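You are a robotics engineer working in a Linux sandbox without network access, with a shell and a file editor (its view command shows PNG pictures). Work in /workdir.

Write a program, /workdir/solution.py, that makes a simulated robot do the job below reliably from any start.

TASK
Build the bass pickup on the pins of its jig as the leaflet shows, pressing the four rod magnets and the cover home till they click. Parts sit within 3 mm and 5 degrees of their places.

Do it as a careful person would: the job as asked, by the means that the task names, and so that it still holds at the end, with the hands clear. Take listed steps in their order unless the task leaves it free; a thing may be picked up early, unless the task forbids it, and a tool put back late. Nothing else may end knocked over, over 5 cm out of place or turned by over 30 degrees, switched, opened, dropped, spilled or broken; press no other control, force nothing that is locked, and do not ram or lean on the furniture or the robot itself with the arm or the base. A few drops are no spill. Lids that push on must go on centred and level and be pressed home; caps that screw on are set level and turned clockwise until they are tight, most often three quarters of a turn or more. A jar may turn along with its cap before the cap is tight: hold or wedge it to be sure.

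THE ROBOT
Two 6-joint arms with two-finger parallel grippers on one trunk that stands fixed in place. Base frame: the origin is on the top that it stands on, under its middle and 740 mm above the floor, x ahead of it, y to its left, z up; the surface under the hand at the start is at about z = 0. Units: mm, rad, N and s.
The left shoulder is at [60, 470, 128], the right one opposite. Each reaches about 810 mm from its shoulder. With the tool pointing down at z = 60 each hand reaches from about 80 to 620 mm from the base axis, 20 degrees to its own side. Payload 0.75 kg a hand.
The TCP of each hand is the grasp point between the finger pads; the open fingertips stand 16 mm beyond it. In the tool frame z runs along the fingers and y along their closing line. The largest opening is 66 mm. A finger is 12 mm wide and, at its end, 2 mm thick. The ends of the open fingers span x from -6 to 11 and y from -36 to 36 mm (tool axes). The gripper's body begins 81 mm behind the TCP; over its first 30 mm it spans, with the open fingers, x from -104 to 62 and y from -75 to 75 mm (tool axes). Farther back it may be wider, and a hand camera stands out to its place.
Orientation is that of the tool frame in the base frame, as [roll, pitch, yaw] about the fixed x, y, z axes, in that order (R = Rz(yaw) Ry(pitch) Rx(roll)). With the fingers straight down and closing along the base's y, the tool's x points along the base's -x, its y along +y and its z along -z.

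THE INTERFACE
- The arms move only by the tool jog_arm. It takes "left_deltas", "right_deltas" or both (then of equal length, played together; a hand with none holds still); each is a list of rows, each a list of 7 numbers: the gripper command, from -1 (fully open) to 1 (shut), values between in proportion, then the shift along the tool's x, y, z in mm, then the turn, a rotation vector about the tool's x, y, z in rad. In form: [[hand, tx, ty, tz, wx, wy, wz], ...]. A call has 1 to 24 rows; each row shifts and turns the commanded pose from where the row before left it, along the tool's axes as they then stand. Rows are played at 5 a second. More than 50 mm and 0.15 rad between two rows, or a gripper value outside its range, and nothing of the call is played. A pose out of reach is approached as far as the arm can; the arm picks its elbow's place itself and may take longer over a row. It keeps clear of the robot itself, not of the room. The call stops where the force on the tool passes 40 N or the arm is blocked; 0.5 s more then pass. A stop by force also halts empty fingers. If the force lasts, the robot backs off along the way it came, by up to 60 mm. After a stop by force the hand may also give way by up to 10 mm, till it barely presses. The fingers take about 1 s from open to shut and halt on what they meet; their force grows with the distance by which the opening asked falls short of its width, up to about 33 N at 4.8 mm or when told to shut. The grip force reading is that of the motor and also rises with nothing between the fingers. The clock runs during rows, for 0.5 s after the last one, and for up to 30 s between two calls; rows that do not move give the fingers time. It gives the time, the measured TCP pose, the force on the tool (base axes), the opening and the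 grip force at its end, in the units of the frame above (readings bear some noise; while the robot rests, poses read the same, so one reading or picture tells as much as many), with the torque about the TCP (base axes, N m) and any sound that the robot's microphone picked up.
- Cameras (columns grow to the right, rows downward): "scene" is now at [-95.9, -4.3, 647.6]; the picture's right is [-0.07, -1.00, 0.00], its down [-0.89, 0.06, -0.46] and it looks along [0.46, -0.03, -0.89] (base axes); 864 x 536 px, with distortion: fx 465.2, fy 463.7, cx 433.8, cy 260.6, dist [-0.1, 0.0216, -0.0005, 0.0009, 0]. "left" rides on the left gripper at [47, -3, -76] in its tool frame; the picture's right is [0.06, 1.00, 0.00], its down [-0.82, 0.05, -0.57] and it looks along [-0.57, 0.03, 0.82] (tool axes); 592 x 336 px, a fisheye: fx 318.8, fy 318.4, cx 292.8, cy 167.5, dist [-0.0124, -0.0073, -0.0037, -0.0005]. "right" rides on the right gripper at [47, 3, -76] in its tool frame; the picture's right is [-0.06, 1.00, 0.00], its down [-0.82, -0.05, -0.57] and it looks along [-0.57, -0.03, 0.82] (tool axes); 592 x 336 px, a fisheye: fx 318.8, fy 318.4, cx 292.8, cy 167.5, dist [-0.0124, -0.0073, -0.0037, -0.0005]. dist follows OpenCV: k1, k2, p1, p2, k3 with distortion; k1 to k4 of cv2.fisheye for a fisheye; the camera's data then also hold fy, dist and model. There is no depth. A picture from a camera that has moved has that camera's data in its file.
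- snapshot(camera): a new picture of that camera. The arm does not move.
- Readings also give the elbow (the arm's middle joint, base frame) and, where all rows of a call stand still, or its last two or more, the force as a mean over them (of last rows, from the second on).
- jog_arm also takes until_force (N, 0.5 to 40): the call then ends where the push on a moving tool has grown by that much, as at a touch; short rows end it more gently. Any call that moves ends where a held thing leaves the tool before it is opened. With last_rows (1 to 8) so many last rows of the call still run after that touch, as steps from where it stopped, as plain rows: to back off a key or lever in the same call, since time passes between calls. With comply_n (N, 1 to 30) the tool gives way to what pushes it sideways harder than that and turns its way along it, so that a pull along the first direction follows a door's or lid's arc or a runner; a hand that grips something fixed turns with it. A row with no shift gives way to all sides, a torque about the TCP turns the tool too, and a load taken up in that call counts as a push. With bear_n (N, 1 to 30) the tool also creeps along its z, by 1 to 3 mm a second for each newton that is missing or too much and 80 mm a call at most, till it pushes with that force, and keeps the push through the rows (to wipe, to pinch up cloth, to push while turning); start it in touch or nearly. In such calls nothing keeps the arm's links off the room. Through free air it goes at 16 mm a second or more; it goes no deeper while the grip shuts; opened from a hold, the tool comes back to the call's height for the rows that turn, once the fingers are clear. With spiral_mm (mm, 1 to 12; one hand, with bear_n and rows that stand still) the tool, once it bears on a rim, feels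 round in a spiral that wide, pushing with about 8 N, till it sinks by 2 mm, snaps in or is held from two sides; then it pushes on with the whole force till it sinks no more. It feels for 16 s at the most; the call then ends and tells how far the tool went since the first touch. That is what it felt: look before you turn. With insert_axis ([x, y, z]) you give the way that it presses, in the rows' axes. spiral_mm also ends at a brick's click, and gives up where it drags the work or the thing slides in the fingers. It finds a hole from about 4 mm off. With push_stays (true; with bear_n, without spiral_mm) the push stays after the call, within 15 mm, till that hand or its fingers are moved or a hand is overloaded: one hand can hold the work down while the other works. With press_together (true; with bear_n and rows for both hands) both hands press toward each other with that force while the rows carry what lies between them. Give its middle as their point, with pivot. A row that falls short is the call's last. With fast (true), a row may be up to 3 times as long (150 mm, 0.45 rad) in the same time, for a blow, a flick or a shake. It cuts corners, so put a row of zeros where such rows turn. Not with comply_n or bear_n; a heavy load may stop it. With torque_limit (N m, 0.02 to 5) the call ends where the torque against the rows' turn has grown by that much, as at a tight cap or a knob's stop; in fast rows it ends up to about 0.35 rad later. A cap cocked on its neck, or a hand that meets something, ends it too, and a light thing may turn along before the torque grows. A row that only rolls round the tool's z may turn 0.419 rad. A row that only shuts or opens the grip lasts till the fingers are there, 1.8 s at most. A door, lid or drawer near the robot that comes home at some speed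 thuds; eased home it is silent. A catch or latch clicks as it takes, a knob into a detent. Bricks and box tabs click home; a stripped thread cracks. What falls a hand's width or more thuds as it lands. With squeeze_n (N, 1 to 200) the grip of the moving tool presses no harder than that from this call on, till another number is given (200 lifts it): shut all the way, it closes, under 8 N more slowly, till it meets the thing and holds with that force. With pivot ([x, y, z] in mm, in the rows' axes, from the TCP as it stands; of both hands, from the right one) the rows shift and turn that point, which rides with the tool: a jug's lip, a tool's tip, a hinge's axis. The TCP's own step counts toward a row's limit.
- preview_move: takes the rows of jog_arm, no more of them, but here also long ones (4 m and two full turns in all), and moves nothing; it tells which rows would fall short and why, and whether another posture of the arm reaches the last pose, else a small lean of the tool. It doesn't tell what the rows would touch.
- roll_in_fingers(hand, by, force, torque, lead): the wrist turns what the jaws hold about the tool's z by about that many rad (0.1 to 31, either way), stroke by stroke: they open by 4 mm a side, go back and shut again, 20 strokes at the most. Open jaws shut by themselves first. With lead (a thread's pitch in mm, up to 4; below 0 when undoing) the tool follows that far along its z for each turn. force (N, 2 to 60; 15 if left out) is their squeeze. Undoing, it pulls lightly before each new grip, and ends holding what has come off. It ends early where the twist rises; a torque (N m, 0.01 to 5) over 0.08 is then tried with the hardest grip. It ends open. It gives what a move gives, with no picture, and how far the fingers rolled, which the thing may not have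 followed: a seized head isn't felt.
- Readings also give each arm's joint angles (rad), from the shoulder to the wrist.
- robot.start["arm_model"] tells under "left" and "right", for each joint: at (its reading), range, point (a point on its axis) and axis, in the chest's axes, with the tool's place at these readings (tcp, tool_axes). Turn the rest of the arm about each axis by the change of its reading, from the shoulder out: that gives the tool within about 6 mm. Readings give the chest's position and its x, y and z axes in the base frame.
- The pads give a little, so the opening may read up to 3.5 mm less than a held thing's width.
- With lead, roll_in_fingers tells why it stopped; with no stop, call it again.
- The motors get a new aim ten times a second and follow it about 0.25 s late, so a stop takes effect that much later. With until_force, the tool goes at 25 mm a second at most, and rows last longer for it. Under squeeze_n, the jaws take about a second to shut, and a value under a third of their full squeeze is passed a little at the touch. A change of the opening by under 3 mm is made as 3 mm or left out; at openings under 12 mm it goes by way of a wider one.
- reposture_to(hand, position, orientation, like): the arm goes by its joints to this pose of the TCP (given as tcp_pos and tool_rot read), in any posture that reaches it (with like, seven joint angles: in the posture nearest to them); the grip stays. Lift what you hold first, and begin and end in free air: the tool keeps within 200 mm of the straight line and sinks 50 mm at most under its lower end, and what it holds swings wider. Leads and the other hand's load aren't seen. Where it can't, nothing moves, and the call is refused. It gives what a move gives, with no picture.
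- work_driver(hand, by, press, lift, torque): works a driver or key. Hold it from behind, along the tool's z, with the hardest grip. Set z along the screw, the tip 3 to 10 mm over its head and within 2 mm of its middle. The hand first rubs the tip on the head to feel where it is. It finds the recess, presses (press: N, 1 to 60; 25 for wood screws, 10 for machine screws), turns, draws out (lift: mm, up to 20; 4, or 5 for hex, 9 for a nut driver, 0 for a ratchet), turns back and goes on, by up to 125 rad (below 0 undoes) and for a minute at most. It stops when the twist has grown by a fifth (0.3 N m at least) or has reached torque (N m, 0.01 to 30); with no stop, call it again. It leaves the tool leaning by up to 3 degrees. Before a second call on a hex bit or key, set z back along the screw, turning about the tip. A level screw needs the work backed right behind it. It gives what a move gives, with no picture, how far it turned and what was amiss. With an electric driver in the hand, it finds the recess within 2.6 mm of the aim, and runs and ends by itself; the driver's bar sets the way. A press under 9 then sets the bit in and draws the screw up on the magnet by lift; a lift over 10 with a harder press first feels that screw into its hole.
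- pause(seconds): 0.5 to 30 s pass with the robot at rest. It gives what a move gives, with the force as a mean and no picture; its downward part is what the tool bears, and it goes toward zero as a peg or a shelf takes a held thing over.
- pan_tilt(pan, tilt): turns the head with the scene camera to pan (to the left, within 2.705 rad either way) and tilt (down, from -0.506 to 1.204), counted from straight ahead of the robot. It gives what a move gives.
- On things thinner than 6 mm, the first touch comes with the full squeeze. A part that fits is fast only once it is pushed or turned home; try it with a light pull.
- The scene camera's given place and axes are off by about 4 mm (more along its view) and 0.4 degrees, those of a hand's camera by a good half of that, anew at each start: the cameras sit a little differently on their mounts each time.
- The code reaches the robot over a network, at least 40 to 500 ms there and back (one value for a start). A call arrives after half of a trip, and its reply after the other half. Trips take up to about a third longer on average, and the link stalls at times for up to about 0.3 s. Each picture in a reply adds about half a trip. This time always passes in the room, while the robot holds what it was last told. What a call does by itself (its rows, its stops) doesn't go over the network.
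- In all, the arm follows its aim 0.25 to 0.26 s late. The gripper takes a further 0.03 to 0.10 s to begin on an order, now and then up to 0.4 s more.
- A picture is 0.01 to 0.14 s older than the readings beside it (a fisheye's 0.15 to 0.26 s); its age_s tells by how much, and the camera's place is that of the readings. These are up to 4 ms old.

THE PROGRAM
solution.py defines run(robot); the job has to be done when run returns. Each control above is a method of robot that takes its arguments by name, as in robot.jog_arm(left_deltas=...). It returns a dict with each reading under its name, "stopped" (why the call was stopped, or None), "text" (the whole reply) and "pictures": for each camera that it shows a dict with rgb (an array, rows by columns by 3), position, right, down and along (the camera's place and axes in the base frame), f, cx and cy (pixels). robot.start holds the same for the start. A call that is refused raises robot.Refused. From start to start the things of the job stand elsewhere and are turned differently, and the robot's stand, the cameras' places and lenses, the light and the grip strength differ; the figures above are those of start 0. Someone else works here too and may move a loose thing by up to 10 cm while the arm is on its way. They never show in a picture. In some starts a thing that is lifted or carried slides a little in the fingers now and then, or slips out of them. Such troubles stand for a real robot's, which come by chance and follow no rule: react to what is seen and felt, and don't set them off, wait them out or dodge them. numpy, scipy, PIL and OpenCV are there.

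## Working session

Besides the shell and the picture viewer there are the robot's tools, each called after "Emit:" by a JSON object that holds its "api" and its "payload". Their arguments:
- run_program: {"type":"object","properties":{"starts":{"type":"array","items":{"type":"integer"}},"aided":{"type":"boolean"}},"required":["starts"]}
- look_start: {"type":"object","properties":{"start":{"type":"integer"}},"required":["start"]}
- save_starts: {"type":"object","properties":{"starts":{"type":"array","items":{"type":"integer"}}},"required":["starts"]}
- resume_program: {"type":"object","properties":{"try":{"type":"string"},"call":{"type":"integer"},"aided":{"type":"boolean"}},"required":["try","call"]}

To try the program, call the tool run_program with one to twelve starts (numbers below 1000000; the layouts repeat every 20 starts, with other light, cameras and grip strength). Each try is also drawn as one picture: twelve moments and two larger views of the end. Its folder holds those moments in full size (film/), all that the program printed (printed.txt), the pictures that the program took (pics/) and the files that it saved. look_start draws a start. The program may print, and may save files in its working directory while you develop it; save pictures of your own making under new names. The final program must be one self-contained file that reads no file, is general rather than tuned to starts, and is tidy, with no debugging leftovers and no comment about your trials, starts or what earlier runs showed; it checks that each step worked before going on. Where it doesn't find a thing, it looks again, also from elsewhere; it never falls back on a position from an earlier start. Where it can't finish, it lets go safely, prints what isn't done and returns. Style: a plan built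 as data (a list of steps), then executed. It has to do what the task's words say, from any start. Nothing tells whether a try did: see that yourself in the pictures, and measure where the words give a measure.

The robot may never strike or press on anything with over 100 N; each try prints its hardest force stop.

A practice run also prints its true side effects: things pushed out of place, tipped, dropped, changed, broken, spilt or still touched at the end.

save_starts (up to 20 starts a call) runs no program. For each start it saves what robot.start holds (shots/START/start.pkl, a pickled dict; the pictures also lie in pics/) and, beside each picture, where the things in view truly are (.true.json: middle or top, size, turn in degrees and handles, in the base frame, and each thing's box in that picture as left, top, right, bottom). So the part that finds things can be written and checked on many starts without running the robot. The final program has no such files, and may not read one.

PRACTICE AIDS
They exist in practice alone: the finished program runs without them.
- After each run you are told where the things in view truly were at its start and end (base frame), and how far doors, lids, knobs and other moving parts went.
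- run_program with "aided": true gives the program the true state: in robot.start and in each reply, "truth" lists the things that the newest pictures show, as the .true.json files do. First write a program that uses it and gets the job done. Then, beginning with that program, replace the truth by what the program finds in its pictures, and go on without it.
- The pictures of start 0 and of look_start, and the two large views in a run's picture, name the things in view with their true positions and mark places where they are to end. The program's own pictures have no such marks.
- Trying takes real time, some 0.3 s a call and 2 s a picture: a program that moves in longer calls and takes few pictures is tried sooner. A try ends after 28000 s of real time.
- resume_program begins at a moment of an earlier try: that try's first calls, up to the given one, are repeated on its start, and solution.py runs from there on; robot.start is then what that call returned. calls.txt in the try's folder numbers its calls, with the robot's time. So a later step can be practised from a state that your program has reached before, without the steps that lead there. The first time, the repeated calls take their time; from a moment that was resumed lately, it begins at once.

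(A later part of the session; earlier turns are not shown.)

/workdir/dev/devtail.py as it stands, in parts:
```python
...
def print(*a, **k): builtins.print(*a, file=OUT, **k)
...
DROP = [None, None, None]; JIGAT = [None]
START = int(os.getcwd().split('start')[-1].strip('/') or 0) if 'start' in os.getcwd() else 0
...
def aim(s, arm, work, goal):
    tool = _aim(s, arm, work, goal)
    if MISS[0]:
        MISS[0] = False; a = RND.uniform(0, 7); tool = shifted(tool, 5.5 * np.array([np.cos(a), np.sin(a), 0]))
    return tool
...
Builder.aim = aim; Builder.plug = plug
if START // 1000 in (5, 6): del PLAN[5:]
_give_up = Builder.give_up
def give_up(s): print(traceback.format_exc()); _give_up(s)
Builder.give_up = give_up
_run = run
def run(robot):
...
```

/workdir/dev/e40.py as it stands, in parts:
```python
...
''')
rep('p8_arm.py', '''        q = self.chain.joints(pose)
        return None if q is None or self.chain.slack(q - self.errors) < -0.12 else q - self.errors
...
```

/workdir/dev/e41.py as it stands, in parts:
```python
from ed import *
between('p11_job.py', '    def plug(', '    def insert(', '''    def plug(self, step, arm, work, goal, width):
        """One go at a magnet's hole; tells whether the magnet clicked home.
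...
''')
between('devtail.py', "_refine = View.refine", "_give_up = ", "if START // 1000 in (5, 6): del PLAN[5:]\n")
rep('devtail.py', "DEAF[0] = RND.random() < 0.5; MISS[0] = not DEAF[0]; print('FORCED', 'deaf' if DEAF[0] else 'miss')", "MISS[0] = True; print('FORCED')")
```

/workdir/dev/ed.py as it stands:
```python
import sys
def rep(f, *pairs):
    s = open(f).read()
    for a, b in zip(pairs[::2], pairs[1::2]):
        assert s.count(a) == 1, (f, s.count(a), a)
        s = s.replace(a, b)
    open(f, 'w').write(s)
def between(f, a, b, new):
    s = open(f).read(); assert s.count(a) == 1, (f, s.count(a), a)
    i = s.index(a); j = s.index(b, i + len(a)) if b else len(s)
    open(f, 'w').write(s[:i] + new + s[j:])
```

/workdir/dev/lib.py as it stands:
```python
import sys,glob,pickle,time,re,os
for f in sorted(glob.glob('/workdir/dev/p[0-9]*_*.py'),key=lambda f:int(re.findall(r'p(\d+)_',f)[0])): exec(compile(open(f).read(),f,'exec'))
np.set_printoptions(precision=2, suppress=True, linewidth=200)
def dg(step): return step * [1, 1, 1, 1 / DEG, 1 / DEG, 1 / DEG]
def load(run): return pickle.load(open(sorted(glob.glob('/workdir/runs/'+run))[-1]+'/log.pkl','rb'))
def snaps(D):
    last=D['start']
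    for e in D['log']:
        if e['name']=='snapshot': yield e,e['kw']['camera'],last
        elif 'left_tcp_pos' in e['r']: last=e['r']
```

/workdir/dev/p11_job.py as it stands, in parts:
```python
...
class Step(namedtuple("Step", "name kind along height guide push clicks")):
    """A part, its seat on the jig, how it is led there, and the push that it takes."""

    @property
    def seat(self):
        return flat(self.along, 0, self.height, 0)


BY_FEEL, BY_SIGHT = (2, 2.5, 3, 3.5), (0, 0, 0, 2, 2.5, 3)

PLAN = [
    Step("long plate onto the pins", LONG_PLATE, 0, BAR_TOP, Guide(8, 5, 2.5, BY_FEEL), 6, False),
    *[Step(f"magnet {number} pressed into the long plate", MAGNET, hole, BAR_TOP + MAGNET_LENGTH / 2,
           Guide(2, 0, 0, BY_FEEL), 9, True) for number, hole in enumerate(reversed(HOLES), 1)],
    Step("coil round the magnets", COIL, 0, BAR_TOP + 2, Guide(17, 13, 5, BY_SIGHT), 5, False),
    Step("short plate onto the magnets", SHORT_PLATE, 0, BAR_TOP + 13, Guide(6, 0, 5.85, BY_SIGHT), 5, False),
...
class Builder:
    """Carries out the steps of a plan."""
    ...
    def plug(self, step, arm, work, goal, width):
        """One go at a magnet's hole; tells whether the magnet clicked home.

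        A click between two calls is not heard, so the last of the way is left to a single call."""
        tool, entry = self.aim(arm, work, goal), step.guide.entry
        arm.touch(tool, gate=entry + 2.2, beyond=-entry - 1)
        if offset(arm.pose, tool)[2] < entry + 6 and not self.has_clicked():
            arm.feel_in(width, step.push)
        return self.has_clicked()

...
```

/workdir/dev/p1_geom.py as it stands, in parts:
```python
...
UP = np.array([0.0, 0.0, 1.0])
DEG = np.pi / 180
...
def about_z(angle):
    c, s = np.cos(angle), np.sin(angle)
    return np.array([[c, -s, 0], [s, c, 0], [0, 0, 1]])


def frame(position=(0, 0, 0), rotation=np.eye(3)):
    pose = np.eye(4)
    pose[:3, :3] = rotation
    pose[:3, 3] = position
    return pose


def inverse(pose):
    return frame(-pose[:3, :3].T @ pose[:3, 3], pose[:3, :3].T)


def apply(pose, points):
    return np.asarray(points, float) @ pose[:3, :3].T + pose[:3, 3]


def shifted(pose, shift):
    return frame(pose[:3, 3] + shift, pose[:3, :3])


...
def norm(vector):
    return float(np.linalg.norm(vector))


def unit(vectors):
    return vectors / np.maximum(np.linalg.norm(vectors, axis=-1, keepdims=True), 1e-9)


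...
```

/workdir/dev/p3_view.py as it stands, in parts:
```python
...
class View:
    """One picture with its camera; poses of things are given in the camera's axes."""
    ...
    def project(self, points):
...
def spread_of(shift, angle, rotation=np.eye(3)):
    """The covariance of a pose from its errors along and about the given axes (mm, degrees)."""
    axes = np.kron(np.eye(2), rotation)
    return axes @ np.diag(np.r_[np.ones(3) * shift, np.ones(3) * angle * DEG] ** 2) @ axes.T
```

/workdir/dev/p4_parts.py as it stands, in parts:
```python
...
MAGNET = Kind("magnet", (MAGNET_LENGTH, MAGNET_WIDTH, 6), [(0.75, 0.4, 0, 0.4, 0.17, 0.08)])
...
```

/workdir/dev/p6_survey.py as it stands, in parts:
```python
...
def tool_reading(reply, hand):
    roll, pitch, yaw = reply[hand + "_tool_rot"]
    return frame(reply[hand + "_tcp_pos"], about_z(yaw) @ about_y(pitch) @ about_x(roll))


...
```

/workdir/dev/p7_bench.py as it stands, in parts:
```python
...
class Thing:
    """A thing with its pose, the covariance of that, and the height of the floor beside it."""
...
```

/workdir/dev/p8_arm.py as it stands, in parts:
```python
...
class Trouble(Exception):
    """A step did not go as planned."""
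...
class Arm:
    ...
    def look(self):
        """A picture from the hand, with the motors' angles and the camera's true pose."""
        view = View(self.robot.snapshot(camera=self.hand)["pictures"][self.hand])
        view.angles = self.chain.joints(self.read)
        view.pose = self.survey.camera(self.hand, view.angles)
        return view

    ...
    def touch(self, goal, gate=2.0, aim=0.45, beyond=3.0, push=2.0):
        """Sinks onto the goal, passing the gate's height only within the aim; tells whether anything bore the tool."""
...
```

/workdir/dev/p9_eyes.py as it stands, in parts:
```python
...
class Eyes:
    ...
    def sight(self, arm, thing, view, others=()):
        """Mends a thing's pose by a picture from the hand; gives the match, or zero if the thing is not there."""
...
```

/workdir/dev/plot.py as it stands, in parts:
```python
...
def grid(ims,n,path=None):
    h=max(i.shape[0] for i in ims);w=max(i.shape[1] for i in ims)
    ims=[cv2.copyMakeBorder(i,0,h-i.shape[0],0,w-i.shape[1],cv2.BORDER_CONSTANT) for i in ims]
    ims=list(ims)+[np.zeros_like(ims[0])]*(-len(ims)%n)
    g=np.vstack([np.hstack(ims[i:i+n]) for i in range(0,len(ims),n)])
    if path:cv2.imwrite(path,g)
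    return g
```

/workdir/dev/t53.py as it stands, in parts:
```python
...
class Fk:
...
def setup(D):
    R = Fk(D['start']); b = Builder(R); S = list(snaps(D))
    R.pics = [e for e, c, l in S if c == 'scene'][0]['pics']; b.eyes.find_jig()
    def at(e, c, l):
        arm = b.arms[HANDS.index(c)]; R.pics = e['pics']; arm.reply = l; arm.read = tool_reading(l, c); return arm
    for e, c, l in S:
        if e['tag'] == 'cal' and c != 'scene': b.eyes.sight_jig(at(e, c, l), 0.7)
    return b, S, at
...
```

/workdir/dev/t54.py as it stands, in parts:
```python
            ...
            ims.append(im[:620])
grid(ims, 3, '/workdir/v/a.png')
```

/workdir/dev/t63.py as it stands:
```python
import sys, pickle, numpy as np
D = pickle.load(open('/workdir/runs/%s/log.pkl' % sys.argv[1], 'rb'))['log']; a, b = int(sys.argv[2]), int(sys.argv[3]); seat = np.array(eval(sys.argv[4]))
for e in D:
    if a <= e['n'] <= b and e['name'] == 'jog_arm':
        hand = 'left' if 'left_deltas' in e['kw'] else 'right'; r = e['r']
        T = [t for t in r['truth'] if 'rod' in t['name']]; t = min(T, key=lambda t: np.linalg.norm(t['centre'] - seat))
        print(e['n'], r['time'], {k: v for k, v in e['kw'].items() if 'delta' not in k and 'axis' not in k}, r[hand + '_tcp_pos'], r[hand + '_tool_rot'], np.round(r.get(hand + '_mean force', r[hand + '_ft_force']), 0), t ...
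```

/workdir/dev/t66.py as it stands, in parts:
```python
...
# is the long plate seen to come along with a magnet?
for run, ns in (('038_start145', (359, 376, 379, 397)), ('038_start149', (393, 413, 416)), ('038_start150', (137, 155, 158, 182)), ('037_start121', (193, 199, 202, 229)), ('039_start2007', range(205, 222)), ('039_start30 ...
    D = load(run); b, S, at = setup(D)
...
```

```bash
cd /workdir/dev; awk '/^#487/{f=1} /^#575/{f=0} f' /workdir/runs/041_start6008/out.txt | grep -v "^  t \(True\|False\) [0-3] .*\]$" | cut -c1-140 | sed 's/  */ /g'; python3 t63.py 041_start6008 518 522 320,-30,40 | cut -c1-200;  python3 t63.py 041_start6008 530 532 320,-30,40| cut -c1-200; python3 t63.py 041_start6008 547 549 320,-30,40| cut -c1-200; python3 t63.py 041_start6008 561 563 320,-30,40| cut -c1-200
```

```text
#487 SEAT magnet right h150 l-40 r0.0 a-6 g14 e0 cost 0.8 at [230. -90. 5.]
 s #490 magnet m0.66 [-0.8 0.9 -0.1 0.3]
 s #492 magnet m0.34 [0. 0. 0.1 0.1]
 t True 7 [ 0.2 -1.5 -1. -0.1 -0.6 0.2] F[2.9 1.8 7.2]
 s #500 magnet m0.59 [ 0.2 0.2 0.2 -0.2]
 g 8.0 [ 0.1 0. 17.6]
 a #508 [ 0.6 -0.5 32.6 -0.1 0. 0.1] m0.57 slid [-0.1 0.1 -0. 0.2] jig m0.73 [0.1 0. 0.4]
 a #511 [-0.2 -0.3 10.2 -0.2 0.3 0.4] m0.62 slid [0. 0.1 0. 0.1] jig m0.70 [-0.3 -0.1 0.5]
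 t False 8 [ 0.5 -0.3 2.4 -1.2 -0.6 -0.3] F[-0.3 0.1 -2.4]
 #520 {' first touch': [1.1, 0.6, -1.8]}
 a #526 [-3.4 4.6 5.5 -0.4 1.5 -1. ] m0.55 slid [ 0.3 -0. 0.1 -0.3] jig m0.73 [ 0. -0.2 0.3]
 a #529 [-1.3 -2.1 8.5 -0.1 -0.6 -0.3] m0.55 slid [ 0. -0.1 -0. -0.1] jig m0.73 [ 0.2 -0.2 0.4]
 #531 {' first touch': [0.0, 1.2, -3.1]}
 l #539 m0.45 slid [ 2.5 -0.1 -1.9 -1.4]
 a #539 [-0.8 0.1 9.8 -1.6 -1.6 3. ] m0.45 slid [ 2.5 -0.1 -1.9 -1.4] jig m0.71 [ 0.4 -0.5 0.2]
 a #542 [ 0.3 -1.3 8.5 0. 0. -0.3] m0.53 slid [ 0.1 -0. 0. -0.1] jig m0.71 [ 0.2 -0.2 0.5]
 t False 5 [-0. -0.1 2.5 -0.2 -0.4 -0.8] F[-5.4 -4.6 1.7]
 #548 {' first touch': [0.6, 0.9, -2.0]}
 a #554 [-2.5 -1. 8.2 -0.9 -0.1 5.3] m0.50 slid [ 0.8 0. -0.5 -0.6] jig m0.74 [ 0.4 -0.4 0.3]
 a #557 [ 1. -2.4 8.6 0.1 0. 0.1] m0.56 slid [-0. 0. -0. 0.] jig m0.73 [ 0.2 -0.2 0.4]
 t False 4 [-0.1 -0.4 2.4 -0.1 -0. -0. ] F[-1.2 -1.8 2.9]
 #562 it sank {' first touch': [-0.5, -0.6, -2.8], 'heard': 'snap'}
 s #566 magnet m0.77 [-0. 0. 0. -0.]
 s #566 magnet m0.76 [ 0.1 -0.5 -0.3 -0. ]
 c [ 0. 0. 0. -0.3 -0. -0. ]
done: magnet 3 pressed into the long plate
518 958.7 {} [316.7, -41.6, 48.1] [3.141, -0.817, 1.854] [-1. -1. -1.] [320.0, -30.0, 43.0] 179 8.0
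519 960.3 {} [316.6, -42.2, 47.6] [-3.138, -0.813, 1.848] [-0.  0. -2.] [320.0, -30.0, 42.0] 179 8.0
520 978.9 {'bear_n': 9, 'spiral_mm': 2} [319.4, -37.7, 45.0] [3.11, -0.855, 1.861] [ 0.  0. 10.] [323.0, -26.0, 42.0] 179 8.0
521 980.3 {'until_force': 0.5} [319.2, -38.0, 45.4] [3.112, -0.855, 1.855] [-2. -2.  1.] [323.0, -26.0, 42.0] 179 8.0
522 981.7 {} [319.1, -37.6, 47.8] [-3.141, -0.847, 1.834] [-2. -1. -5.] [323.0, -26.0, 44.0] 179 8.0
530 992.4 {} [317.6, -44.0, 47.4] [3.119, -0.82, 1.867] [-0.  1.  2.] [321.0, -32.0, 44.0] 179 8.0
531 1010.5 {'bear_n': 9, 'spiral_mm': 2.5} [318.2, -42.2, 42.3] [3.126, -0.838, 1.924] [-3.  1. 10.] [321.0, -31.0, 41.0] 163 8.0
532 1011.9 {'until_force': 0.5} [318.2, -42.1, 42.2] [3.126, -0.84, 1.922] [ 1. -1.  0.] [321.0, -31.0, 41.0] 163 8.0
547 1033.5 {} [316.8, -42.8, 43.7] [3.122, -0.85, 1.862] [-5. -5.  2.] [321.0, -32.0, 43.0] 164 8.0
548 1051.7 {'bear_n': 9, 'spiral_mm': 3} [317.6, -40.6, 39.3] [3.126, -0.876, 1.963] [-7. -0. 10.] [320.0, -29.0, 40.0] 167 8.0
549 1053.1 {'until_force': 0.5} [317.5, -40.3, 39.4] [3.126, -0.873, 1.967] [2. 2. 1.] [320.0, -29.0, 40.0] 167 8.0
561 1069.9 {} [316.5, -42.9, 42.3] [3.122, -0.866, 1.876] [-1. -2.  3.] [320.0, -32.0, 43.0] 167 8.0
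562 1079.5 {'bear_n': 9, 'spiral_mm': 3.5} [316.4, -42.2, 37.8] [3.107, -0.89, 1.89] [-2.  1. 10.] [320.0, -29.0, 40.0] 176 8.0
563 1082.0 {} [316.2, -42.1, 38.0] [3.108, -0.892, 1.89] [-1.  0.  0.] [320.0, -30.0, 40.0] 180 19.0
```

```bash
cd /workdir/dev; cat > t69.py <<'E'
from lib import *
for d in sorted(sum((glob.glob('/workdir/runs/%s_*' % b) for b in sys.argv[1:]), [])):
    D = pickle.load(open(d + '/log.pkl', 'rb')); last = None
    for e in D['log']:
        if e['name'] != 'jog_arm': continue
        r = e['r']; hand = 'left' if 'left_deltas' in e['kw'] else 'right'
        if 'spiral_mm' in e['kw'] and r[hand + '_opening'] < 12:
            key = [k for k in r if 'first touch' in k]
            if not key: print('no touch', r['stopped']); continue
            if not last_key if 'last_key' in dir() else True: last_key = print(key[0]) or 1
            a, b = tool_reading(last, hand), tool_reading(r, hand)
            ahead = unit(a[:3, 2] * [1, 1, 0]); R = np.array([ahead, np.cross(UP, ahead), UP])
            moved = R @ (b - a)[:3, 3]; since = R @ np.array(r[key[0]])
            print(d[-4:], e['n'], 'moved', moved.round(1), 'since', since.round(1), 'free', (moved - since).round(1), 'T %.1f' % (r['time'] - last['time']), 'snap' in str(r.get('heard')))
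        last = r
E
python3 t69.py 041 | head -64
```

```text
the right tool went since the first touch
6000 128 moved [ 0.2 -1.  -1.3] since [-0.2 -0.1 -1. ] free [ 0.4 -0.9 -0.3] T 2.1 True
6000 178 moved [-0.4 -1.4 -1.7] since [-0.1  0.2 -0.9] free [-0.3 -1.5 -0.8] T 2.2 True
6000 278 moved [ 0.3 -1.  -4. ] since [-0.2 -0.2 -1. ] free [ 0.6 -0.8 -3. ] T 2.1 True
6000 367 moved [-0.  -1.3 -3.4] since [-0.1 -1.  -1. ] free [ 0.  -0.3 -2.4] T 2.1 True
6001 137 moved [-0.5 -0.9 -1.4] since [-0.5 -0.3 -0.9] free [ 0.  -0.6 -0.5] T 1.9 True
6001 181 moved [ 0.5 -0.6 -2.2] since [ 0.2 -0.2 -0.8] free [ 0.3 -0.4 -1.4] T 2.1 True
6001 230 moved [ 0.   0.  -3.5] since [-0.   0.1 -0.9] free [ 0.  -0.1 -2.6] T 2.2 True
6001 316 moved [ 0.2 -0.3 -1.8] since [-0.3  0.3 -0.8] free [ 0.5 -0.6 -1. ] T 1.9 True
6002 146 moved [ 1.5 -0.8 -2.5] since [ 0.5 -0.1 -0.9] free [ 1.  -0.7 -1.6] T 2.2 True
6002 191 moved [ 0.5 -1.8 -2.7] since [ 0.  -0.4 -2.3] free [ 0.4 -1.4 -0.4] T 5.1 True
6002 249 moved [-0.1 -0.4 -1.8] since [-0.4  0.2 -0.9] free [ 0.3 -0.6 -0.9] T 2.1 True
6002 297 moved [-0.6 -0.2 -1.5] since [-0.3  0.  -0.8] free [-0.3 -0.2 -0.7] T 1.7 True
6003 125 moved [-0.1 -0.9 -2.2] since [-0.4 -0.2 -0.8] free [ 0.3 -0.7 -1.4] T 2.2 True
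6003 186 moved [ 0.  -0.6 -1.5] since [-0.4 -0.2 -0.9] free [ 0.4 -0.4 -0.6] T 2.3 True
6003 235 moved [-0.3  0.1 -1.2] since [-0.5 -0.1 -0.8] free [ 0.2  0.1 -0.4] T 1.8 True
6003 315 moved [-0.3 -0.6 -1.5] since [-0.4 -0.7 -0.9] free [ 0.1  0.1 -0.6] T 1.8 True
6004 130 moved [ 0.3 -0.6 -2.4] since [-0.2 -0.2 -0.9] free [ 0.5 -0.4 -1.5] T 2.3 True
6004 174 moved [ 0.  -0.7 -1.9] since [-0.2 -0.5 -1. ] free [ 0.2 -0.3 -0.9] T 2.2 True
6004 353 moved [-0.4  0.1 -1.8] since [-0.2 -0.2 -1.7] free [-0.2  0.2 -0.1] T 3.5 True
6005 137 moved [ 2.2 -1.7 -3.4] since [ 0.   0.1 -0.9] free [ 2.1 -1.8 -2.5] T 2.8 True
6005 183 moved [-0.3  0.1 -3.2] since [-0.4  0.6 -0.9] free [ 0.1 -0.4 -2.3] T 1.8 True
6005 227 moved [-0.9  0.2 -2.4] since [-1.3  0.7 -2.4] free [ 0.4 -0.6  0. ] T 4.6 True
6005 384 moved [ 2.4 -3.6 -6.1] since [ 0.4 -1.8 -0.5] free [ 2.  -1.8 -5.6] T 17.7 False
6005 403 moved [ 0.5 -5.1 -5.4] since [-1.8 -3.3 -0.2] free [ 2.4 -1.7 -5.2] T 18.0 False
6005 426 moved [ 0.3 -1.3 -5.1] since [-1.6  0.3 -0.6] free [ 1.8 -1.6 -4.5] T 17.6 False
6005 446 moved [-7.3 -3.5 -5.7] since [-8.5 -2.1 -0.4] free [ 1.2 -1.5 -5.3] T 8.8 False
6006 126 moved [-0.1 -0.4 -1.4] since [-0.  -0.4 -0.9] free [-0.1  0.  -0.5] T 2.0 True
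6006 167 moved [ 0.6 -1.2 -3.4] since [-0.4  0.3 -0.9] free [ 1.  -1.5 -2.5] T 2.7 True
6006 214 moved [-0.9  0.  -1.9] since [-0.5  0.3 -2.2] free [-0.4 -0.3  0.3] T 5.1 True
6006 258 moved [-0.5 -0.7 -1.7] since [-0.7 -0.1 -0.9] free [ 0.3 -0.6 -0.8] T 2.0 True
6007 136 moved [ 0.3 -0.7 -2.2] since [-0.3  0.1 -1. ] free [ 0.6 -0.8 -1.2] T 2.2 True
6007 184 moved [ 0.2 -0.7 -3.1] since [-0.3  0.4 -0.9] free [ 0.5 -1.  -2.2] T 2.1 True
6007 231 moved [ 0.4 -0.1 -2.7] since [-0.3  0.7 -0.8] free [ 0.7 -0.8 -1.9] T 2.1 True
6007 306 moved [-0.8 -0.5 -1.8] since [-0.4  0.4 -1. ] free [-0.4 -0.9 -0.8] T 2.1 True
6008 132 moved [ 0.5  0.4 -2.2] since [ 0.   0.  -2.2] free [ 0.5  0.4 -0. ] T 4.2 True
6008 178 moved [ 0.3 -0.2 -2.1] since [-0.2  0.1 -1. ] free [ 0.5 -0.2 -1.1] T 2.4 True
6008 277 moved [ 2.8 -2.5 -4.3] since [ 1.4 -1.7 -0.6] free [ 1.5 -0.7 -3.7] T 18.2 False
6008 298 moved [ 0.6 -1.3 -7.3] since [-1.9  0.9 -0.4] free [ 2.5 -2.2 -6.9] T 18.2 False
6008 319 moved [ 5.4 -1.8 -7.3] since [ 3.1 -0.5 -0.1] free [ 2.3 -1.3 -7.2] T 18.8 False
6008 339 moved [ 2.7 -4.5 -8. ] since [ 0.5 -2.5 -0.6] free [ 2.2 -2.  -7.4] T 18.4 False
6008 520 moved [ 3.5 -3.9 -2.6] since [ 0.3 -1.2 -1.8] free [ 3.3 -2.7 -0.8] T 18.6 False
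6008 531 moved [ 1.6 -1.1 -5.1] since [ 1.2 -0.3 -3.1] free [ 0.4 -0.7 -2. ] T 18.1 False
6008 548 moved [ 1.9 -1.3 -4.4] since [ 0.7 -0.8 -2. ] free [ 1.2 -0.5 -2.4] T 18.2 False
6008 562 moved [ 0.7 -0.1 -4.5] since [-0.4  0.6 -2.8] free [ 1.1 -0.7 -1.7] T 9.6 True
6009 139 moved [ 1.  -0.7 -3.7] since [ 0.  -0.2 -0.9] free [ 1.  -0.5 -2.8] T 2.1 True
6009 196 moved [ 0.2  0.6 -2.6] since [-0.1  1.1 -2.3] free [ 0.3 -0.5 -0.3] T 11.2 True
6009 276 moved [-0.9  0.3 -1.9] since [-0.8  0.6 -2. ] free [-0.1 -0.4  0.1] T 5.2 True
6009 350 moved [ 1.2 -0.5 -3.9] since [-1.3  1.  -4.3] free [ 2.5 -1.6  0.4] T 16.5 True
6010 129 moved [ 0.4 -0.9 -2.6] since [-0.1 -0.  -0.9] free [ 0.5 -0.8 -1.7] T 2.1 True
6010 173 moved [-0.7 -0.4 -1.4] since [-0.5 -0.4 -0.9] free [-0.1 -0.  -0.5] T 1.9 True
6010 229 moved [-0.5 -0.4 -3.5] since [-0.4  0.  -1.9] free [-0.1 -0.4 -1.6] T 4.9 True
6010 307 moved [-0.3 -0.6 -2.7] since [-0.4 -0.6 -0.9] free [ 0.1 -0.  -1.8] T 2.0 True
6011 128 moved [ 1.1 -0.7 -1.3] since [-0.2  0.1 -0.8] free [ 1.3 -0.9 -0.5] T 1.8 True
6011 172 moved [ 0.1 -0.3 -2.9] since [-0.1  0.2 -0.9] free [ 0.3 -0.6 -2. ] T 1.9 True
6011 214 moved [ 1.3 -0.7 -3.5] since [ 0.3  0.3 -1.2] free [ 1.  -1.  -2.3] T 5.9 True
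6011 317 moved [ 0.3  0.2 -2.9] since [-0.5  0.6 -2.3] free [ 0.7 -0.4 -0.6] T 7.4 True
```

```bash
cd /workdir/dev; sed -e 's/ahead = unit(a\[:3, 2\] \* \[1, 1, 0\]);/ahead = unit((a[:3, 3] - [60, 470 if hand == "left" else -470, 0]) * [1, 1, 0]);/' t69.py > t70.py; python3 t70.py 041 | grep True | awk -F'free' '{print $2}' | tr -d '[]' | awk '{x+=$1;y+=$2;z+=$3;n++; xx+=$1*$1; yy+=$2*$2; xz+=$1*$3; zz+=$3*$3} END {print n, x/n,y/n,z/n, sqrt(xx/n-x*x/n/n), sqrt(yy/n-y*y/n/n), xz/zz}'; python3 t70.py 041 | grep True | head -20 | cut -c1-110
```

```text
45 0.74 -0.0733333 -1.15333 0.645463 0.286279 -0.458895
6000 128 moved [ 0.9 -0.5 -1.3] since [-0.1 -0.2 -1. ] free [ 1.  -0.3 -0.3] T 2.1 True
6000 178 moved [ 1.4 -0.3 -1.7] since [-0.2 -0.1 -0.9] free [ 1.5 -0.2 -0.8] T 2.2 True
6000 278 moved [ 1.  -0.4 -4. ] since [-0.  -0.3 -1. ] free [ 1.  -0.1 -3. ] T 2.1 True
6000 367 moved [ 1.  -0.8 -3.4] since [ 0.7 -0.7 -1. ] free [ 0.3 -0.2 -2.4] T 2.1 True
6001 137 moved [ 0.5 -0.9 -1.4] since [-0.  -0.6 -0.9] free [ 0.5 -0.3 -0.5] T 1.9 True
6001 181 moved [ 0.8  0.1 -2.2] since [ 0.3  0.1 -0.8] free [ 0.4  0.  -1.4] T 2.1 True
6001 230 moved [ 0.   0.  -3.5] since [-0.1  0.  -0.9] free [ 0.1 -0.  -2.6] T 2.2 True
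6001 316 moved [ 0.4 -0.  -1.8] since [-0.4 -0.1 -0.8] free [ 0.8  0.1 -1. ] T 1.9 True
6002 146 moved [ 1.7  0.  -2.5] since [ 0.5  0.2 -0.9] free [ 1.2 -0.1 -1.6] T 2.2 True
6002 191 moved [ 1.2 -1.4 -2.7] since [ 0.2 -0.3 -2.3] free [ 1.  -1.  -0.4] T 5.1 True
6002 249 moved [ 0.2 -0.3 -1.8] since [-0.4 -0.1 -0.9] free [ 0.6 -0.2 -0.9] T 2.1 True
6002 297 moved [ 0.4 -0.5 -1.5] since [ 0.  -0.3 -0.8] free [ 0.3 -0.2 -0.7] T 1.7 True
6003 125 moved [ 0.7 -0.5 -2.2] since [ 0.  -0.4 -0.8] free [ 0.7 -0.1 -1.4] T 2.2 True
6003 186 moved [ 0.5 -0.4 -1.5] since [-0.1 -0.4 -0.9] free [ 0.6 -0.  -0.6] T 2.3 True
6003 235 moved [-0.2 -0.2 -1.2] since [-0.2 -0.5 -0.8] free [-0.   0.2 -0.4] T 1.8 True
6003 315 moved [ 0.3 -0.7 -1.5] since [ 0.2 -0.8 -0.9] free [ 0.   0.1 -0.6] T 1.8 True
6004 130 moved [ 0.6 -0.3 -2.4] since [-0.1 -0.3 -0.9] free [ 0.7  0.  -1.5] T 2.3 True
6004 174 moved [ 0.5 -0.5 -1.9] since [ 0.1 -0.5 -1. ] free [ 0.4 -0.  -0.9] T 2.2 True
6004 353 moved [-0.4 -0.2 -1.8] since [-0.1 -0.3 -1.7] free [-0.3  0.1 -0.1] T 3.5 True
6005 137 moved [ 2.7  0.5 -3.4] since [-0.   0.1 -0.9] free [ 2.7  0.4 -2.5] T 2.8 True
```

```bash
cd /workdir/dev; cat t48.py; grep -l "left the\|slipped" /workdir/runs/0[23][0-9]_*/out.txt /workdir/runs/04*/out.txt | grep -v "039_"; ls /workdir/runs | cut -c1-3 | uniq -c | tail -24 | tr '\n' ' '
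```

```text
import glob,re,sys,numpy as np
n=0
for d in sorted(glob.glob('/workdir/runs/03[024]_*')+glob.glob('/workdir/runs/02[6-9]_*')+sum([glob.glob('/workdir/runs/%s_*'%a) for a in sys.argv[1:]],[])):
    try: L=open(d+'/out.txt').read().split('\n')
    except: continue
    k=0
    for l in L:
        m=re.match(r'#\d+ (SEAT|STAGE) (.*?) (left|right) h\d+ l(-?\d+)',l)
        if m: cur=m.groups()
        if l.startswith('  g '): g=re.sub(' +',' ',l); k+=1; n+=1
        if l.startswith('  l ') or 'left the tool' in l and l[0]==' ': print(d[-12:],k,cur[0][:2],cur[1],cur[3],g,re.sub(' +',' ',l))
print(n)
/workdir/runs/034_start129/out.txt
/workdir/runs/038_start146/out.txt
      2 018       1 019       1 020       1 021       1 022       1 023       2 024       2 025       3 026       3 027       4 028       1 029       8 030       1 031      12 032       1 033      12 034       1 035       1 036       8 037      12 038      12 039       8 040      12 041 
```

```bash
cd /workdir/dev; python3 t48.py 037 038 | awk '{print}' | grep -v "magnet" | cut -c1-130 | tail -50; grep -B6 -A8 "left the" /workdir/runs/038_start146/out.txt /workdir/runs/034_start129/out.txt -h | cut -c1-150 | sed 's/  */ /g'
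```

```text
030_start100 7 SE coil -20  g 23.9 [ 8.4 0. 18.8]  l #387 m0.80 slid [ 0.7 -0.3 -1.9 1.6]
032_start111 8 SE short plate 0  g 24.9 [ 4.3 -0. 14.3]  l #420 m0.83 slid [-0.2 0. 2.3 0.1]
032_start115 8 SE short plate 0  g 24.8 [ 3.5 0. 13.4]  l #460 m0.89 slid [ 0. -0. 1.6 0.1]
032_start116 9 SE coil -10  g 23.9 [ 5.7 -0. 19.5]  l #431 m0.83 slid [ 0.4 -0.1 3.3 -1. ]
032_start116 10 SE short plate 0  g 24.8 [ 2.4 -0. 13. ]  l #491 m0.85 slid [-0.1 0. 1.5 0.4]
032_start121 1 SE long plate 10  g 30.8 [ 1.7 0. 13.3]  l #67 m0.84 slid [-0.6 0. 2.5 0.6]
034_start120 1 SE long plate 20  g 30.8 [ 1.7 -0. 12.4]  l #64 m0.79 slid [-1.4 -0. 4. 0.9]
034_start129 1 SE long plate 20  g 30.7 [ 0.3 -0. 12. ]  l #72 m0.78 slid [-0.6 0.1 6. 1.5]
034_start129 12 SE short plate 20  g 24.8 [ 0.1 -0. 13.9]  #640 the held thing left the tool; the comman {}
034_start133 9 SE cover 0  g 31.0 [ 3.6 -0. 19.4]  l #577 m0.90 slid [-1.5 -0. -0.7 -8.6]
034_start138 7 SE coil 0  g 24.0 [ 4.2 0. 18.7]  l #368 m0.88 slid [-0.4 -0.2 2.2 0.1]
037_start120 1 SE long plate 20  g 30.8 [ 1.4 0. 11.7]  l #66 m0.81 slid [-0.3 -0. 2.8 0.6]
037_start120 7 SE coil -20  g 23.8 [10.2 -0. 18.6]  l #376 m0.75 slid [ 0.7 0. -1.5 1.2]
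037_start121 9 SE coil 0  g 24.0 [ 3.5 -0. 18.2]  l #560 m0.79 slid [-0.1 0.4 2.7 -0.6]
037_start121 12 SE cover 10  g 31.2 [ 0.3 -0. 20.6]  l #773 m0.86 slid [-0.5 -0. 2.4 0.1]
038_start140 8 SE coil -20  g 23.8 [ 8.5 -0. 19.1]  l #445 m0.77 slid [ 1. -0. -2.4 1.5]
038_start140 9 SE short plate 20  g 25.0 [ 0.5 -0. 12.6]  l #473 m0.84 slid [-0.5 0. 1.6 0.3]
038_start146 6 SE coil 0  g 23.9 [ 2.3 0. 18.6]  #308 the held thing left the tool; the comman {}
038_start149 8 SE coil 0  g 24.0 [ 3.3 -0. 19.5]  l #647 m0.79 slid [-0.3 -0.1 2.8 -0.8]
500
#291 SEAT coil right h346 l0 r0.0 a0 g14 e0 cost 0.4 at [ 285. -223. -0.]
 s #293 coil m0.93 [ 0. -2.6 -0.6 0.3]
 s #295 coil m0.91 [ 0.5 0.1 -0.7 0.1]
 t False 7 [ 0.7 -0.6 0.3 0.8 0.2 0.2]
 s #303 coil m0.72 [ 0.4 0.1 -0.1 0.2]
 g 23.9 [ 2.3 0. 18.6]
 #308 the held thing left the tool; the comman {}
coil round the magnets: the right arm did not arrive: stopped in row 5 (right hand): the held thing left the tool; the commanded pose is now the measu
#315 SEAT coil right h358 l0 r0.0 a0 g14 e0 cost 0.4 at [ 289. -195. 0.]
 s #317 coil m0.93 [ 0.1 -2.8 -0.6 -0.1]
 s #317 cover m0.95 [ 0.8 -1.7 -0.1 0.1]
 s #319 coil m0.89 [ 0.1 0.3 -0.1 -0. ]
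 t True 6 [-0.3 -0.4 0.5 0.3 0.5 -0.1]
 s #326 coil m0.73 [ 0.3 -0. -0.4 0.1]
 g 23.9 [ 3.5 -0. 18.8]
 a #333 [ 0.7 0.5 48.6 -0.1 -0.4 -0. ] m0.84 slid [ 0. -0. -0. -0.2] jig m0.98 [0.1 0. 0.1]
--
 s #626 short m0.95 [ 0.3 0.3 -0.9 -0.5]
 s #626 parts m0.98 [-0.1 0.3 0.1 0.1]
 s #628 short m0.94 [-0. -0.1 0. -0. ]
 t True 4 [-0.1 0.3 -0.5 -0.1 0.2 0.4]
 s #633 short m0.90 [-0.1 0.1 0.1 -0.1]
 g 24.8 [ 0.1 -0. 13.9]
 #640 the held thing left the tool; the comman {}
short plate onto the magnets: the left arm did not arrive: stopped in row 8 (left hand): the held thing left the tool; the commanded pose is now the m
short plate onto the magnets: no short plate is to be seen
short plate onto the magnets: no short plate is to be seen
short plate onto the magnets: no short plate is to be seen
short plate onto the magnets: no short plate is to be seen
short plate onto the magnets: no short plate is to be seen
short plate onto the magnets: no short plate is to be seen
short plate onto the magnets: no short plate is to be seen
short plate onto the magnets: no short plate is to be seen
```

```bash
cd /workdir/dev; cat > t71.py <<'E'
import glob,re,sys,numpy as np,pickle
for d in sorted(sum([glob.glob('/workdir/runs/%s_*'%a) for a in sys.argv[1:]],[])):
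    try: L=open(d+'/out.txt').read().split('\n')
    except: continue
    k=0; out=[]
    for i,l in enumerate(L):
        m=re.match(r'#\d+ (SEAT|STAGE) (.*?) (left|right) h\d+ l(-?\d+)',l)
        if m: cur=m.groups(); looks=0; touched=False; g=False
        if l.startswith('  g '): k+=1; g=True; looks=0; touched=False
        if l.startswith('  t ') : touched=True
        if l.startswith('  l ') and not touched:
            n=l.split()[1]; v=np.array(re.findall(r'-?\d+\.\d*', l)[1:], float)
            ph = 'lift' if not L[i+1].startswith('  a '+n) else ['travel','hover'][min(looks,1)]
            if np.abs(v[:3]).max()>2 or abs(v[3])>4: out.append('%d:%s:%s:%s'%(k,cur[1][:5],ph,v[[0,2,3]].round().astype(int)))
        if l.startswith('  a '): looks+=1
        if 'left the tool' in l and l[0]==' ': out.append('%d:%s:DROP'%(k,cur[1][:5]))
    if out: print(d[-12:], *out)
E
python3 t71.py 026 027 028 029 030 032 034 037 038 040 041 | sed 's/\[ */[/g; s/  */ /g'
```

```text
032_start108 8:magne:lift:[-2 0 -8]
032_start109 4:magne:travel:[1 -2 -1]
032_start111 8:short:travel:[0 2 0]
032_start116 9:coil:travel:[0 3 -1]
032_start121 1:long :travel:[-1 2 1] 6:magne:travel:[1 2 6]
034_start120 1:long :travel:[-1 4 1]
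034_start124 3:magne:lift:[-4 2 0]
034_start125 3:magne:hover:[-2 3 -5]
034_start126 4:magne:travel:[-1 2 0]
034_start129 1:long :travel:[-1 6 2] 12:short:DROP
034_start133 4:magne:hover:[-1 2 -5]
034_start137 4:magne:travel:[-1 3 -4]
034_start138 7:coil:travel:[0 2 0]
037_start120 1:long :travel:[0 3 1]
037_start121 3:magne:hover:[-1 3 -5] 9:coil:lift:[0 3 -1] 12:cover:hover:[0 2 0]
038_start146 6:coil:DROP
038_start149 8:coil:travel:[0 3 -1]
40_start5019 9:short:travel:[0 2 0]
41_start6005 6:magne:hover:[2 1 0]
```

```bash
cd /workdir/dev; cat > e42.py <<'E'
from ed import *
rep('p11_job.py', '''        tool, entry = self.aim(arm, work, goal), step.guide.entry
        arm.touch(tool, gate=entry + 2.2, beyond=-entry - 1)
''', '''        tool, entry = self.aim(arm, work, goal), step.guide.entry
        arm.touch(shifted(tool, -arm.drift), gate=entry + 2.2, beyond=-entry - 1)
''')
rep('p8_arm.py', '''    @property
    def opening(self):''', '''    @property
    def drift(self):
        """How the tool strays as it begins to bear down: away from the shoulder, which is the last joint to slide."""
        return 0.6 * unit((self.read[:3, 3] - self.chain.shoulder) * [1, 1, 0])

    @property
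    def opening(self):''')
rep('devtail.py', "if START // 1000 in (5, 6): del PLAN[5:]\n", '''_carry_out = Builder.carry_out
def carry_out(s, steps):
    if START // 1000 in (3, 5, 6) and len(steps) == 3 or START // 1000 == 2 and len(steps) == 7: raise Trouble('END OF TEST')
    return _carry_out(s, steps)
Builder.carry_out = carry_out
''', "def give_up(s): print(traceback.format_exc()); _give_up(s)", "def give_up(s):\n    if 'Trouble:' not in traceback.format_exc(): print(traceback.format_exc())\n    _give_up(s)")
E
PYTHONPATH=. python3 e42.py; grep -h "LANDED" /workdir/runs/039_*/out.txt | cut -c1-230
```

```text
LANDED #86 long  [370.0, -70.0, 31.0] t0 y90.0 jig [366. -73.  -0.]
LANDED #82 long  [270.0, -70.0, 31.0] t0 y90.0 jig [268. -69.   0.]
LANDED #86 long  [270.0, 30.0, 31.0] t0 y-90.0 jig [264.  26.  -0.]
LANDED #258 rod m [270.0, -61.0, 40.0] t0 y-73.0 rod m [270.0, -42.0, 40.0] t0 y-76.0 rod m [206.0, 17.0, 5.0] t90 y113.0 rod m [384.0, -237.0, 5.0] t90 y-120.0 jig [267. -72.  -0.]
LANDED #321 rod m [270.0, -61.0, 40.0] t0 y-73.0 rod m [270.0, -42.0, 40.0] t0 y-76.0 rod m [206.0, 17.0, 5.0] t90 y113.0 rod m [379.0, -234.0, 5.0] t90 y-117.0 jig [267. -72.  -0.]
LANDED #269 rod m [320.0, 59.0, 40.0] t0 y-92.0 rod m [281.0, -110.0, 5.0] t90 y-113.0 rod m [451.0, 99.0, 5.0] t90 y33.0 rod m [320.0, 40.0, 40.0] t0 y-86.0 jig [315.  31.  -0.]
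LANDED #385 rod m [380.0, 155.0, 5.0] t90 y151.0 rod m [319.0, 17.0, 37.0] t90 y1.0 rod m [61.0, -303.0, 5.0] t90 y-145.0 rod m [320.0, -11.0, 40.0] t180 y-30.0 jig [322. -21.  -0.]
LANDED #131 rod m [253.0, -89.0, 5.0] t90 y-19.0 rod m [158.0, -281.0, 5.0] t90 y-72.0 rod m [60.0, -151.0, 5.0] t90 y-172.0 rod m [277.0, -163.0, 5.0] t90 y-21.0 jig [266.  32.   0.]
LANDED #164 rod m [362.0, 91.0, 5.0] t90 y-64.0 rod m [158.0, -281.0, 5.0] t90 y-72.0 rod m [60.0, -151.0, 5.0] t90 y-172.0 rod m [277.0, -163.0, 5.0] t90 y-21.0 jig [266.  32.   0.]
LANDED #332 coppe [370.0, 79.0, 38.0] t0 y-91.0 jig [376.  76.   0.]
LANDED #354 short [397.0, 92.0, 13.0] t0 y94.0 jig [376.  76.   0.]
LANDED #324 coppe [220.0, -20.0, 38.0] t0 y-90.0 jig [220. -21.   0.]
LANDED #358 short [220.0, -20.0, 44.0] t0 y-90.0 jig [220. -21.   0.]
LANDED #387 coppe [270.0, 31.0, 38.0] t0 y90.0 jig [266.  27.   0.]
LANDED #463 oval  [271.0, 30.0, 41.0] t0 y-91.0 jig [266.  27.   0.]
LANDED #380 coppe [320.0, -20.0, 38.0] t0 y90.0 jig [321. -19.   0.]
LANDED #432 short [410.0, 180.0, 1.0] t0 y90.0 jig [321. -19.   0.]
LANDED #507 oval  [320.0, -20.0, 41.0] t0 y90.0 jig [321. -19.   0.]
LANDED #381 coppe [369.0, -70.0, 38.0] t0 y90.0 jig [377. -67.   0.]
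LANDED #476 short [370.0, -70.0, 44.0] t0 y90.0 jig [377. -67.   0.]
```

```bash
cd /workdir/dev; cat > t72.py <<'E'
from lib import *
from plot import grid
CASES = [('034_start129', 645), ('039_start3008', 384), ('039_start2007', 225), ('040_start5014', 370), ('040_start5019', 150), ('039_start4002', 350), ('041_start6004', 214), ('040_start5014', 470), ('040_start5019', 530)]
ims = []
for run, n in CASES:
    D = load(run); e = next(e for e in D['log'] if e['n'] >= n and e['name'] == 'snapshot' and e['kw']['camera'] == 'scene')
    v = View(e['pics']['scene']); T = e['r']['truth']
    c = [t['centre'] for t in T if 'long' in t['name']][0]
    p = v.project(apply(inverse(v.pose), np.array(c, float))).astype(int)
    im = cv2.resize(v.rgb[p[1] - 50:p[1] + 50, p[0] - 70:p[0] + 70, ::-1].astype(np.uint8), None, fx=3, fy=3, interpolation=cv2.INTER_CUBIC)
    cv2.putText(im, '%s #%d' % (run, e['n']), (4, 16), 0, 0.55, (0, 255, 255), 2); ims.append(im)
    print(run, e['n'], 'jig', c, [(t['name'][:5], t['centre'], t['tilt'], t['yaw']) for t in T if np.hypot(*(np.array(t['centre']) - c)[:2]) < 130 and t['centre'][2] not in (40, 31, 38) and t['centre'][2] > 9])
grid(ims, 3, '/workdir/v/a.png')
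E
python3 t72.py
```

```text
034_start129 647 jig [370.0, -70.0, 31.0] [('short', [373.0, -69.0, 50.0], 0, 83.0)]
039_start3008 385 jig [320.0, -20.0, 31.0] [('rod m', [319.0, 17.0, 37.0], 90, 1.0)]
039_start2007 313 jig [270.0, 30.0, 31.0] [('rod m', [276.0, 12.0, 37.0], 90, -153.0)]
040_start5014 403 jig [320.0, -20.0, 31.0] [('rod m', [328.0, -20.0, 42.0], 180, -30.0)]
040_start5019 157 jig [320.0, -70.0, 31.0] [('rod m', [329.0, -26.0, 42.0], 0, -90.0)]
039_start4002 354 jig [370.0, 80.0, 31.0] [('short', [397.0, 92.0, 13.0], 0, 94.0)]
041_start6004 215 jig [320.0, 30.0, 31.0] [('rod m', [416.0, 89.0, 20.0], 90, 1.0)]
040_start5014 481 jig [320.0, -20.0, 31.0] [('rod m', [328.0, -20.0, 42.0], 180, -30.0)]
040_start5019 580 jig [320.0, -70.0, 31.0] [('rod m', [330.0, -26.0, 42.0], 0, -92.0)]
```

View /workdir/v/a.png

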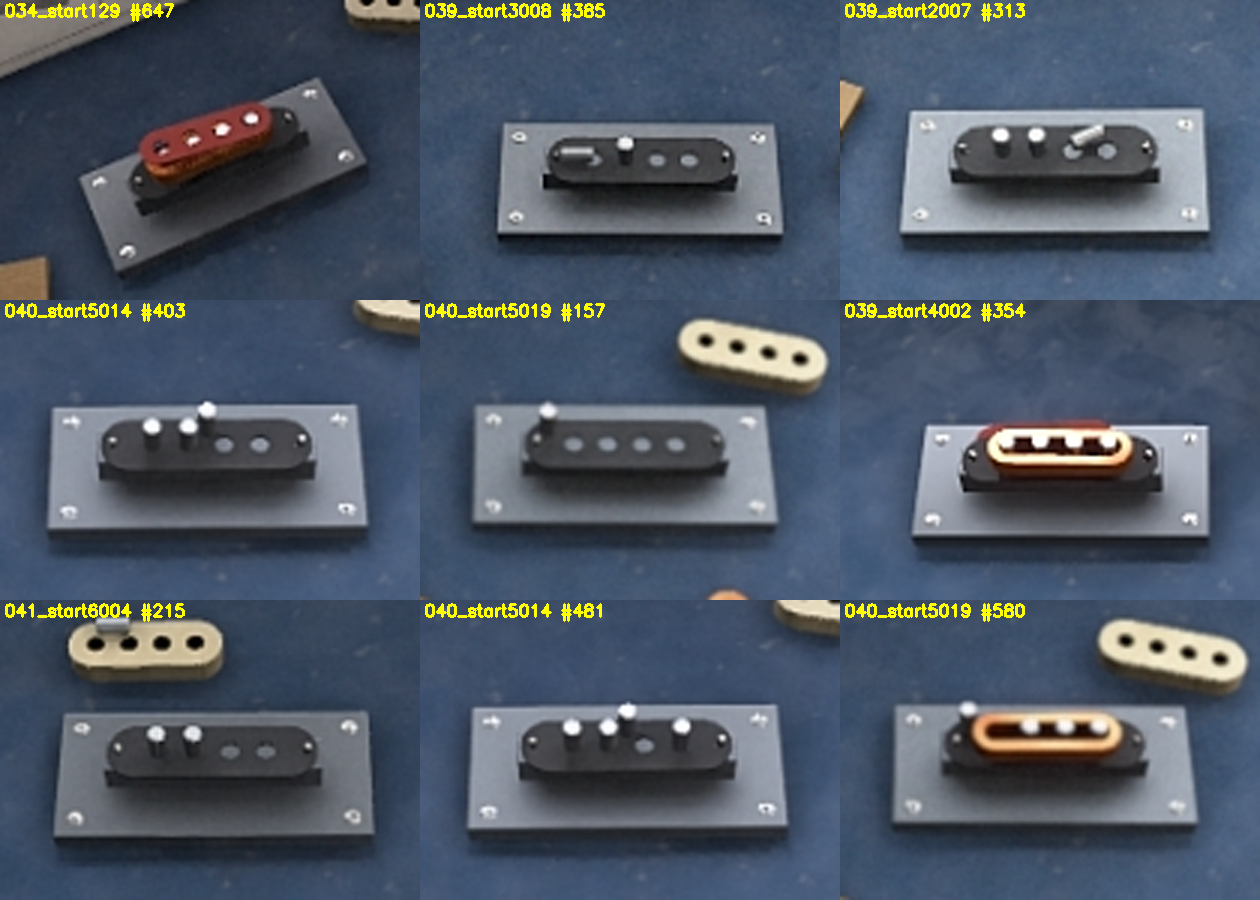

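```bash
cd /workdir/dev; cat > t73.py <<'E'
from t53 import *
# lying against standing at the first look at a magnet
res = []
for d in sorted(sum([glob.glob('/workdir/runs/%s*' % a) for a in sys.argv[1:]], [])):
    D = load(d.split('/')[-1]); b, S, at = setup(D); T = open(d + '/out.txt').read()
    for m in re.finditer(r'#\d+ S\w+ magnet \w+ h(\d+).*? e(\d).* at \[(.*)\]\n  s #(\d+)', T):
        n = int(m.group(4)); place = np.array(m.group(3).split(), float); e, c, l = next(s for s in S if s[0]['n'] == n); arm = at(e, c, l)
        tr = [t for t in e['r']['truth'] if 'rod' in t['name']]; t = min(tr, key=lambda t: norm(t['centre'] - place)) if tr else None
        view = arm.look(); yaw = (float(m.group(1)) + 90 * int(m.group(2))) * DEG
        lying = Thing(MAGNET, frame(place, about_z(yaw) @ MAGNET.lying[:3, :3])); up = Thing(MAGNET, frame(place + 4.75 * UP), spread_of([7, 7, 1.5], 1))
        a, u = b.eyes.sight(arm, lying, view), b.eyes.sight(arm, up, view)
        there = t is not None and norm(t['centre'] - place) < 22
        kind = 'gone' if not there else 'stands' if t['tilt'] % 180 < 20 else 'lies'
        res.append((kind, a, u))
        if kind != 'lies' or u > a - 0.05: print(d[-12:], n, kind, '%.2f %.2f' % (a, u), (up.place - t['centre']).round() if kind == 'stands' else '', flush=True)
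L = np.array([r[1:] for r in res if r[0] == 'lies']); print(len(L), np.percentile(L[:, 0], [0, 5, 50]), np.percentile(L[:, 1] - L[:, 0], [50, 95, 100]))
E
(python3 t73.py 041 040 > /tmp/a1.txt &  python3 t73.py 038 037 > /tmp/a2.txt; wait); cat /tmp/a1.txt /tmp/a2.txt
```

```text
40_start5009 476 lies 0.43 0.39 
40_start5010 153 gone 0.00 0.00 
40_start5016 94 gone 0.00 0.00 
41_start6000 234 gone 0.00 0.00 
41_start6004 221 lies 0.43 0.46 
41_start6004 267 lies 0.47 0.43 
41_start6004 366 lies 0.56 0.51 
41_start6004 399 lies 0.45 0.47 
41_start6004 411 gone 0.39 0.43 
41_start6004 429 lies 0.48 0.48 
41_start6004 442 gone 0.52 0.43 
41_start6004 456 lies 0.43 0.40 
41_start6004 470 lies 0.53 0.48 
41_start6004 521 lies 0.40 0.40 
41_start6005 240 lies 0.58 0.55 
41_start6005 276 gone 0.28 0.00 
41_start6005 307 gone 0.00 0.00 
41_start6005 334 gone 0.00 0.00 
41_start6005 351 stands 0.52 0.59 [-0. -1. -0.]
41_start6005 505 gone 0.00 0.00 
41_start6005 522 gone 0.29 0.00 
41_start6005 553 gone 0.00 0.00 
41_start6005 570 gone 0.30 0.42 
41_start6005 602 gone 0.00 0.00 
41_start6005 641 gone 0.30 0.37 
41_start6008 227 stands 0.40 0.60 [ 2. -2.  1.]
41_start6008 423 stands 0.61 0.57 [ 14. -12.  -0.]
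41_start6008 444 lies 0.63 0.73 
41_start6008 577 stands 0.37 0.58 [ 3. -0. -1.]
41_start6008 598 stands 0.31 0.71 [ 1. -1.  0.]
41_start6008 612 stands 0.32 0.76 [ 1. -1. -0.]
41_start6008 631 stands 0.38 0.66 [ 0. -2. -0.]
41_start6008 651 stands 0.32 0.67 [ 1. -2. -0.]
41_start6008 671 gone 0.28 0.32 
41_start6008 692 gone 0.29 0.48 
41_start6008 713 gone 0.29 0.75 
41_start6008 735 gone 0.39 0.59 
41_start6008 751 gone 0.28 0.00 
41_start6008 772 gone 0.28 0.00 
41_start6008 795 gone 0.00 0.59 
41_start6011 273 gone 0.00 0.00 
126 [0.35 0.43 0.55] [-0.23 -0.04  0.1 ]
037_start120 205 gone 0.00 0.00 
037_start121 97 gone 0.00 0.00 
037_start121 425 lies 0.44 0.40 
037_start124 144 lies 0.40 0.37 
037_start133 278 lies 0.44 0.40 
038_start141 246 lies 0.46 0.42 
038_start143 281 gone 0.00 0.00 
038_start145 210 gone 0.00 0.00 
038_start145 270 lies 0.49 0.48 
038_start149 228 lies 0.41 0.40 
038_start151 193 gone 0.79 0.34 
113 [0.34 0.4  0.57] [-0.26 -0.05 -0.  ]
```

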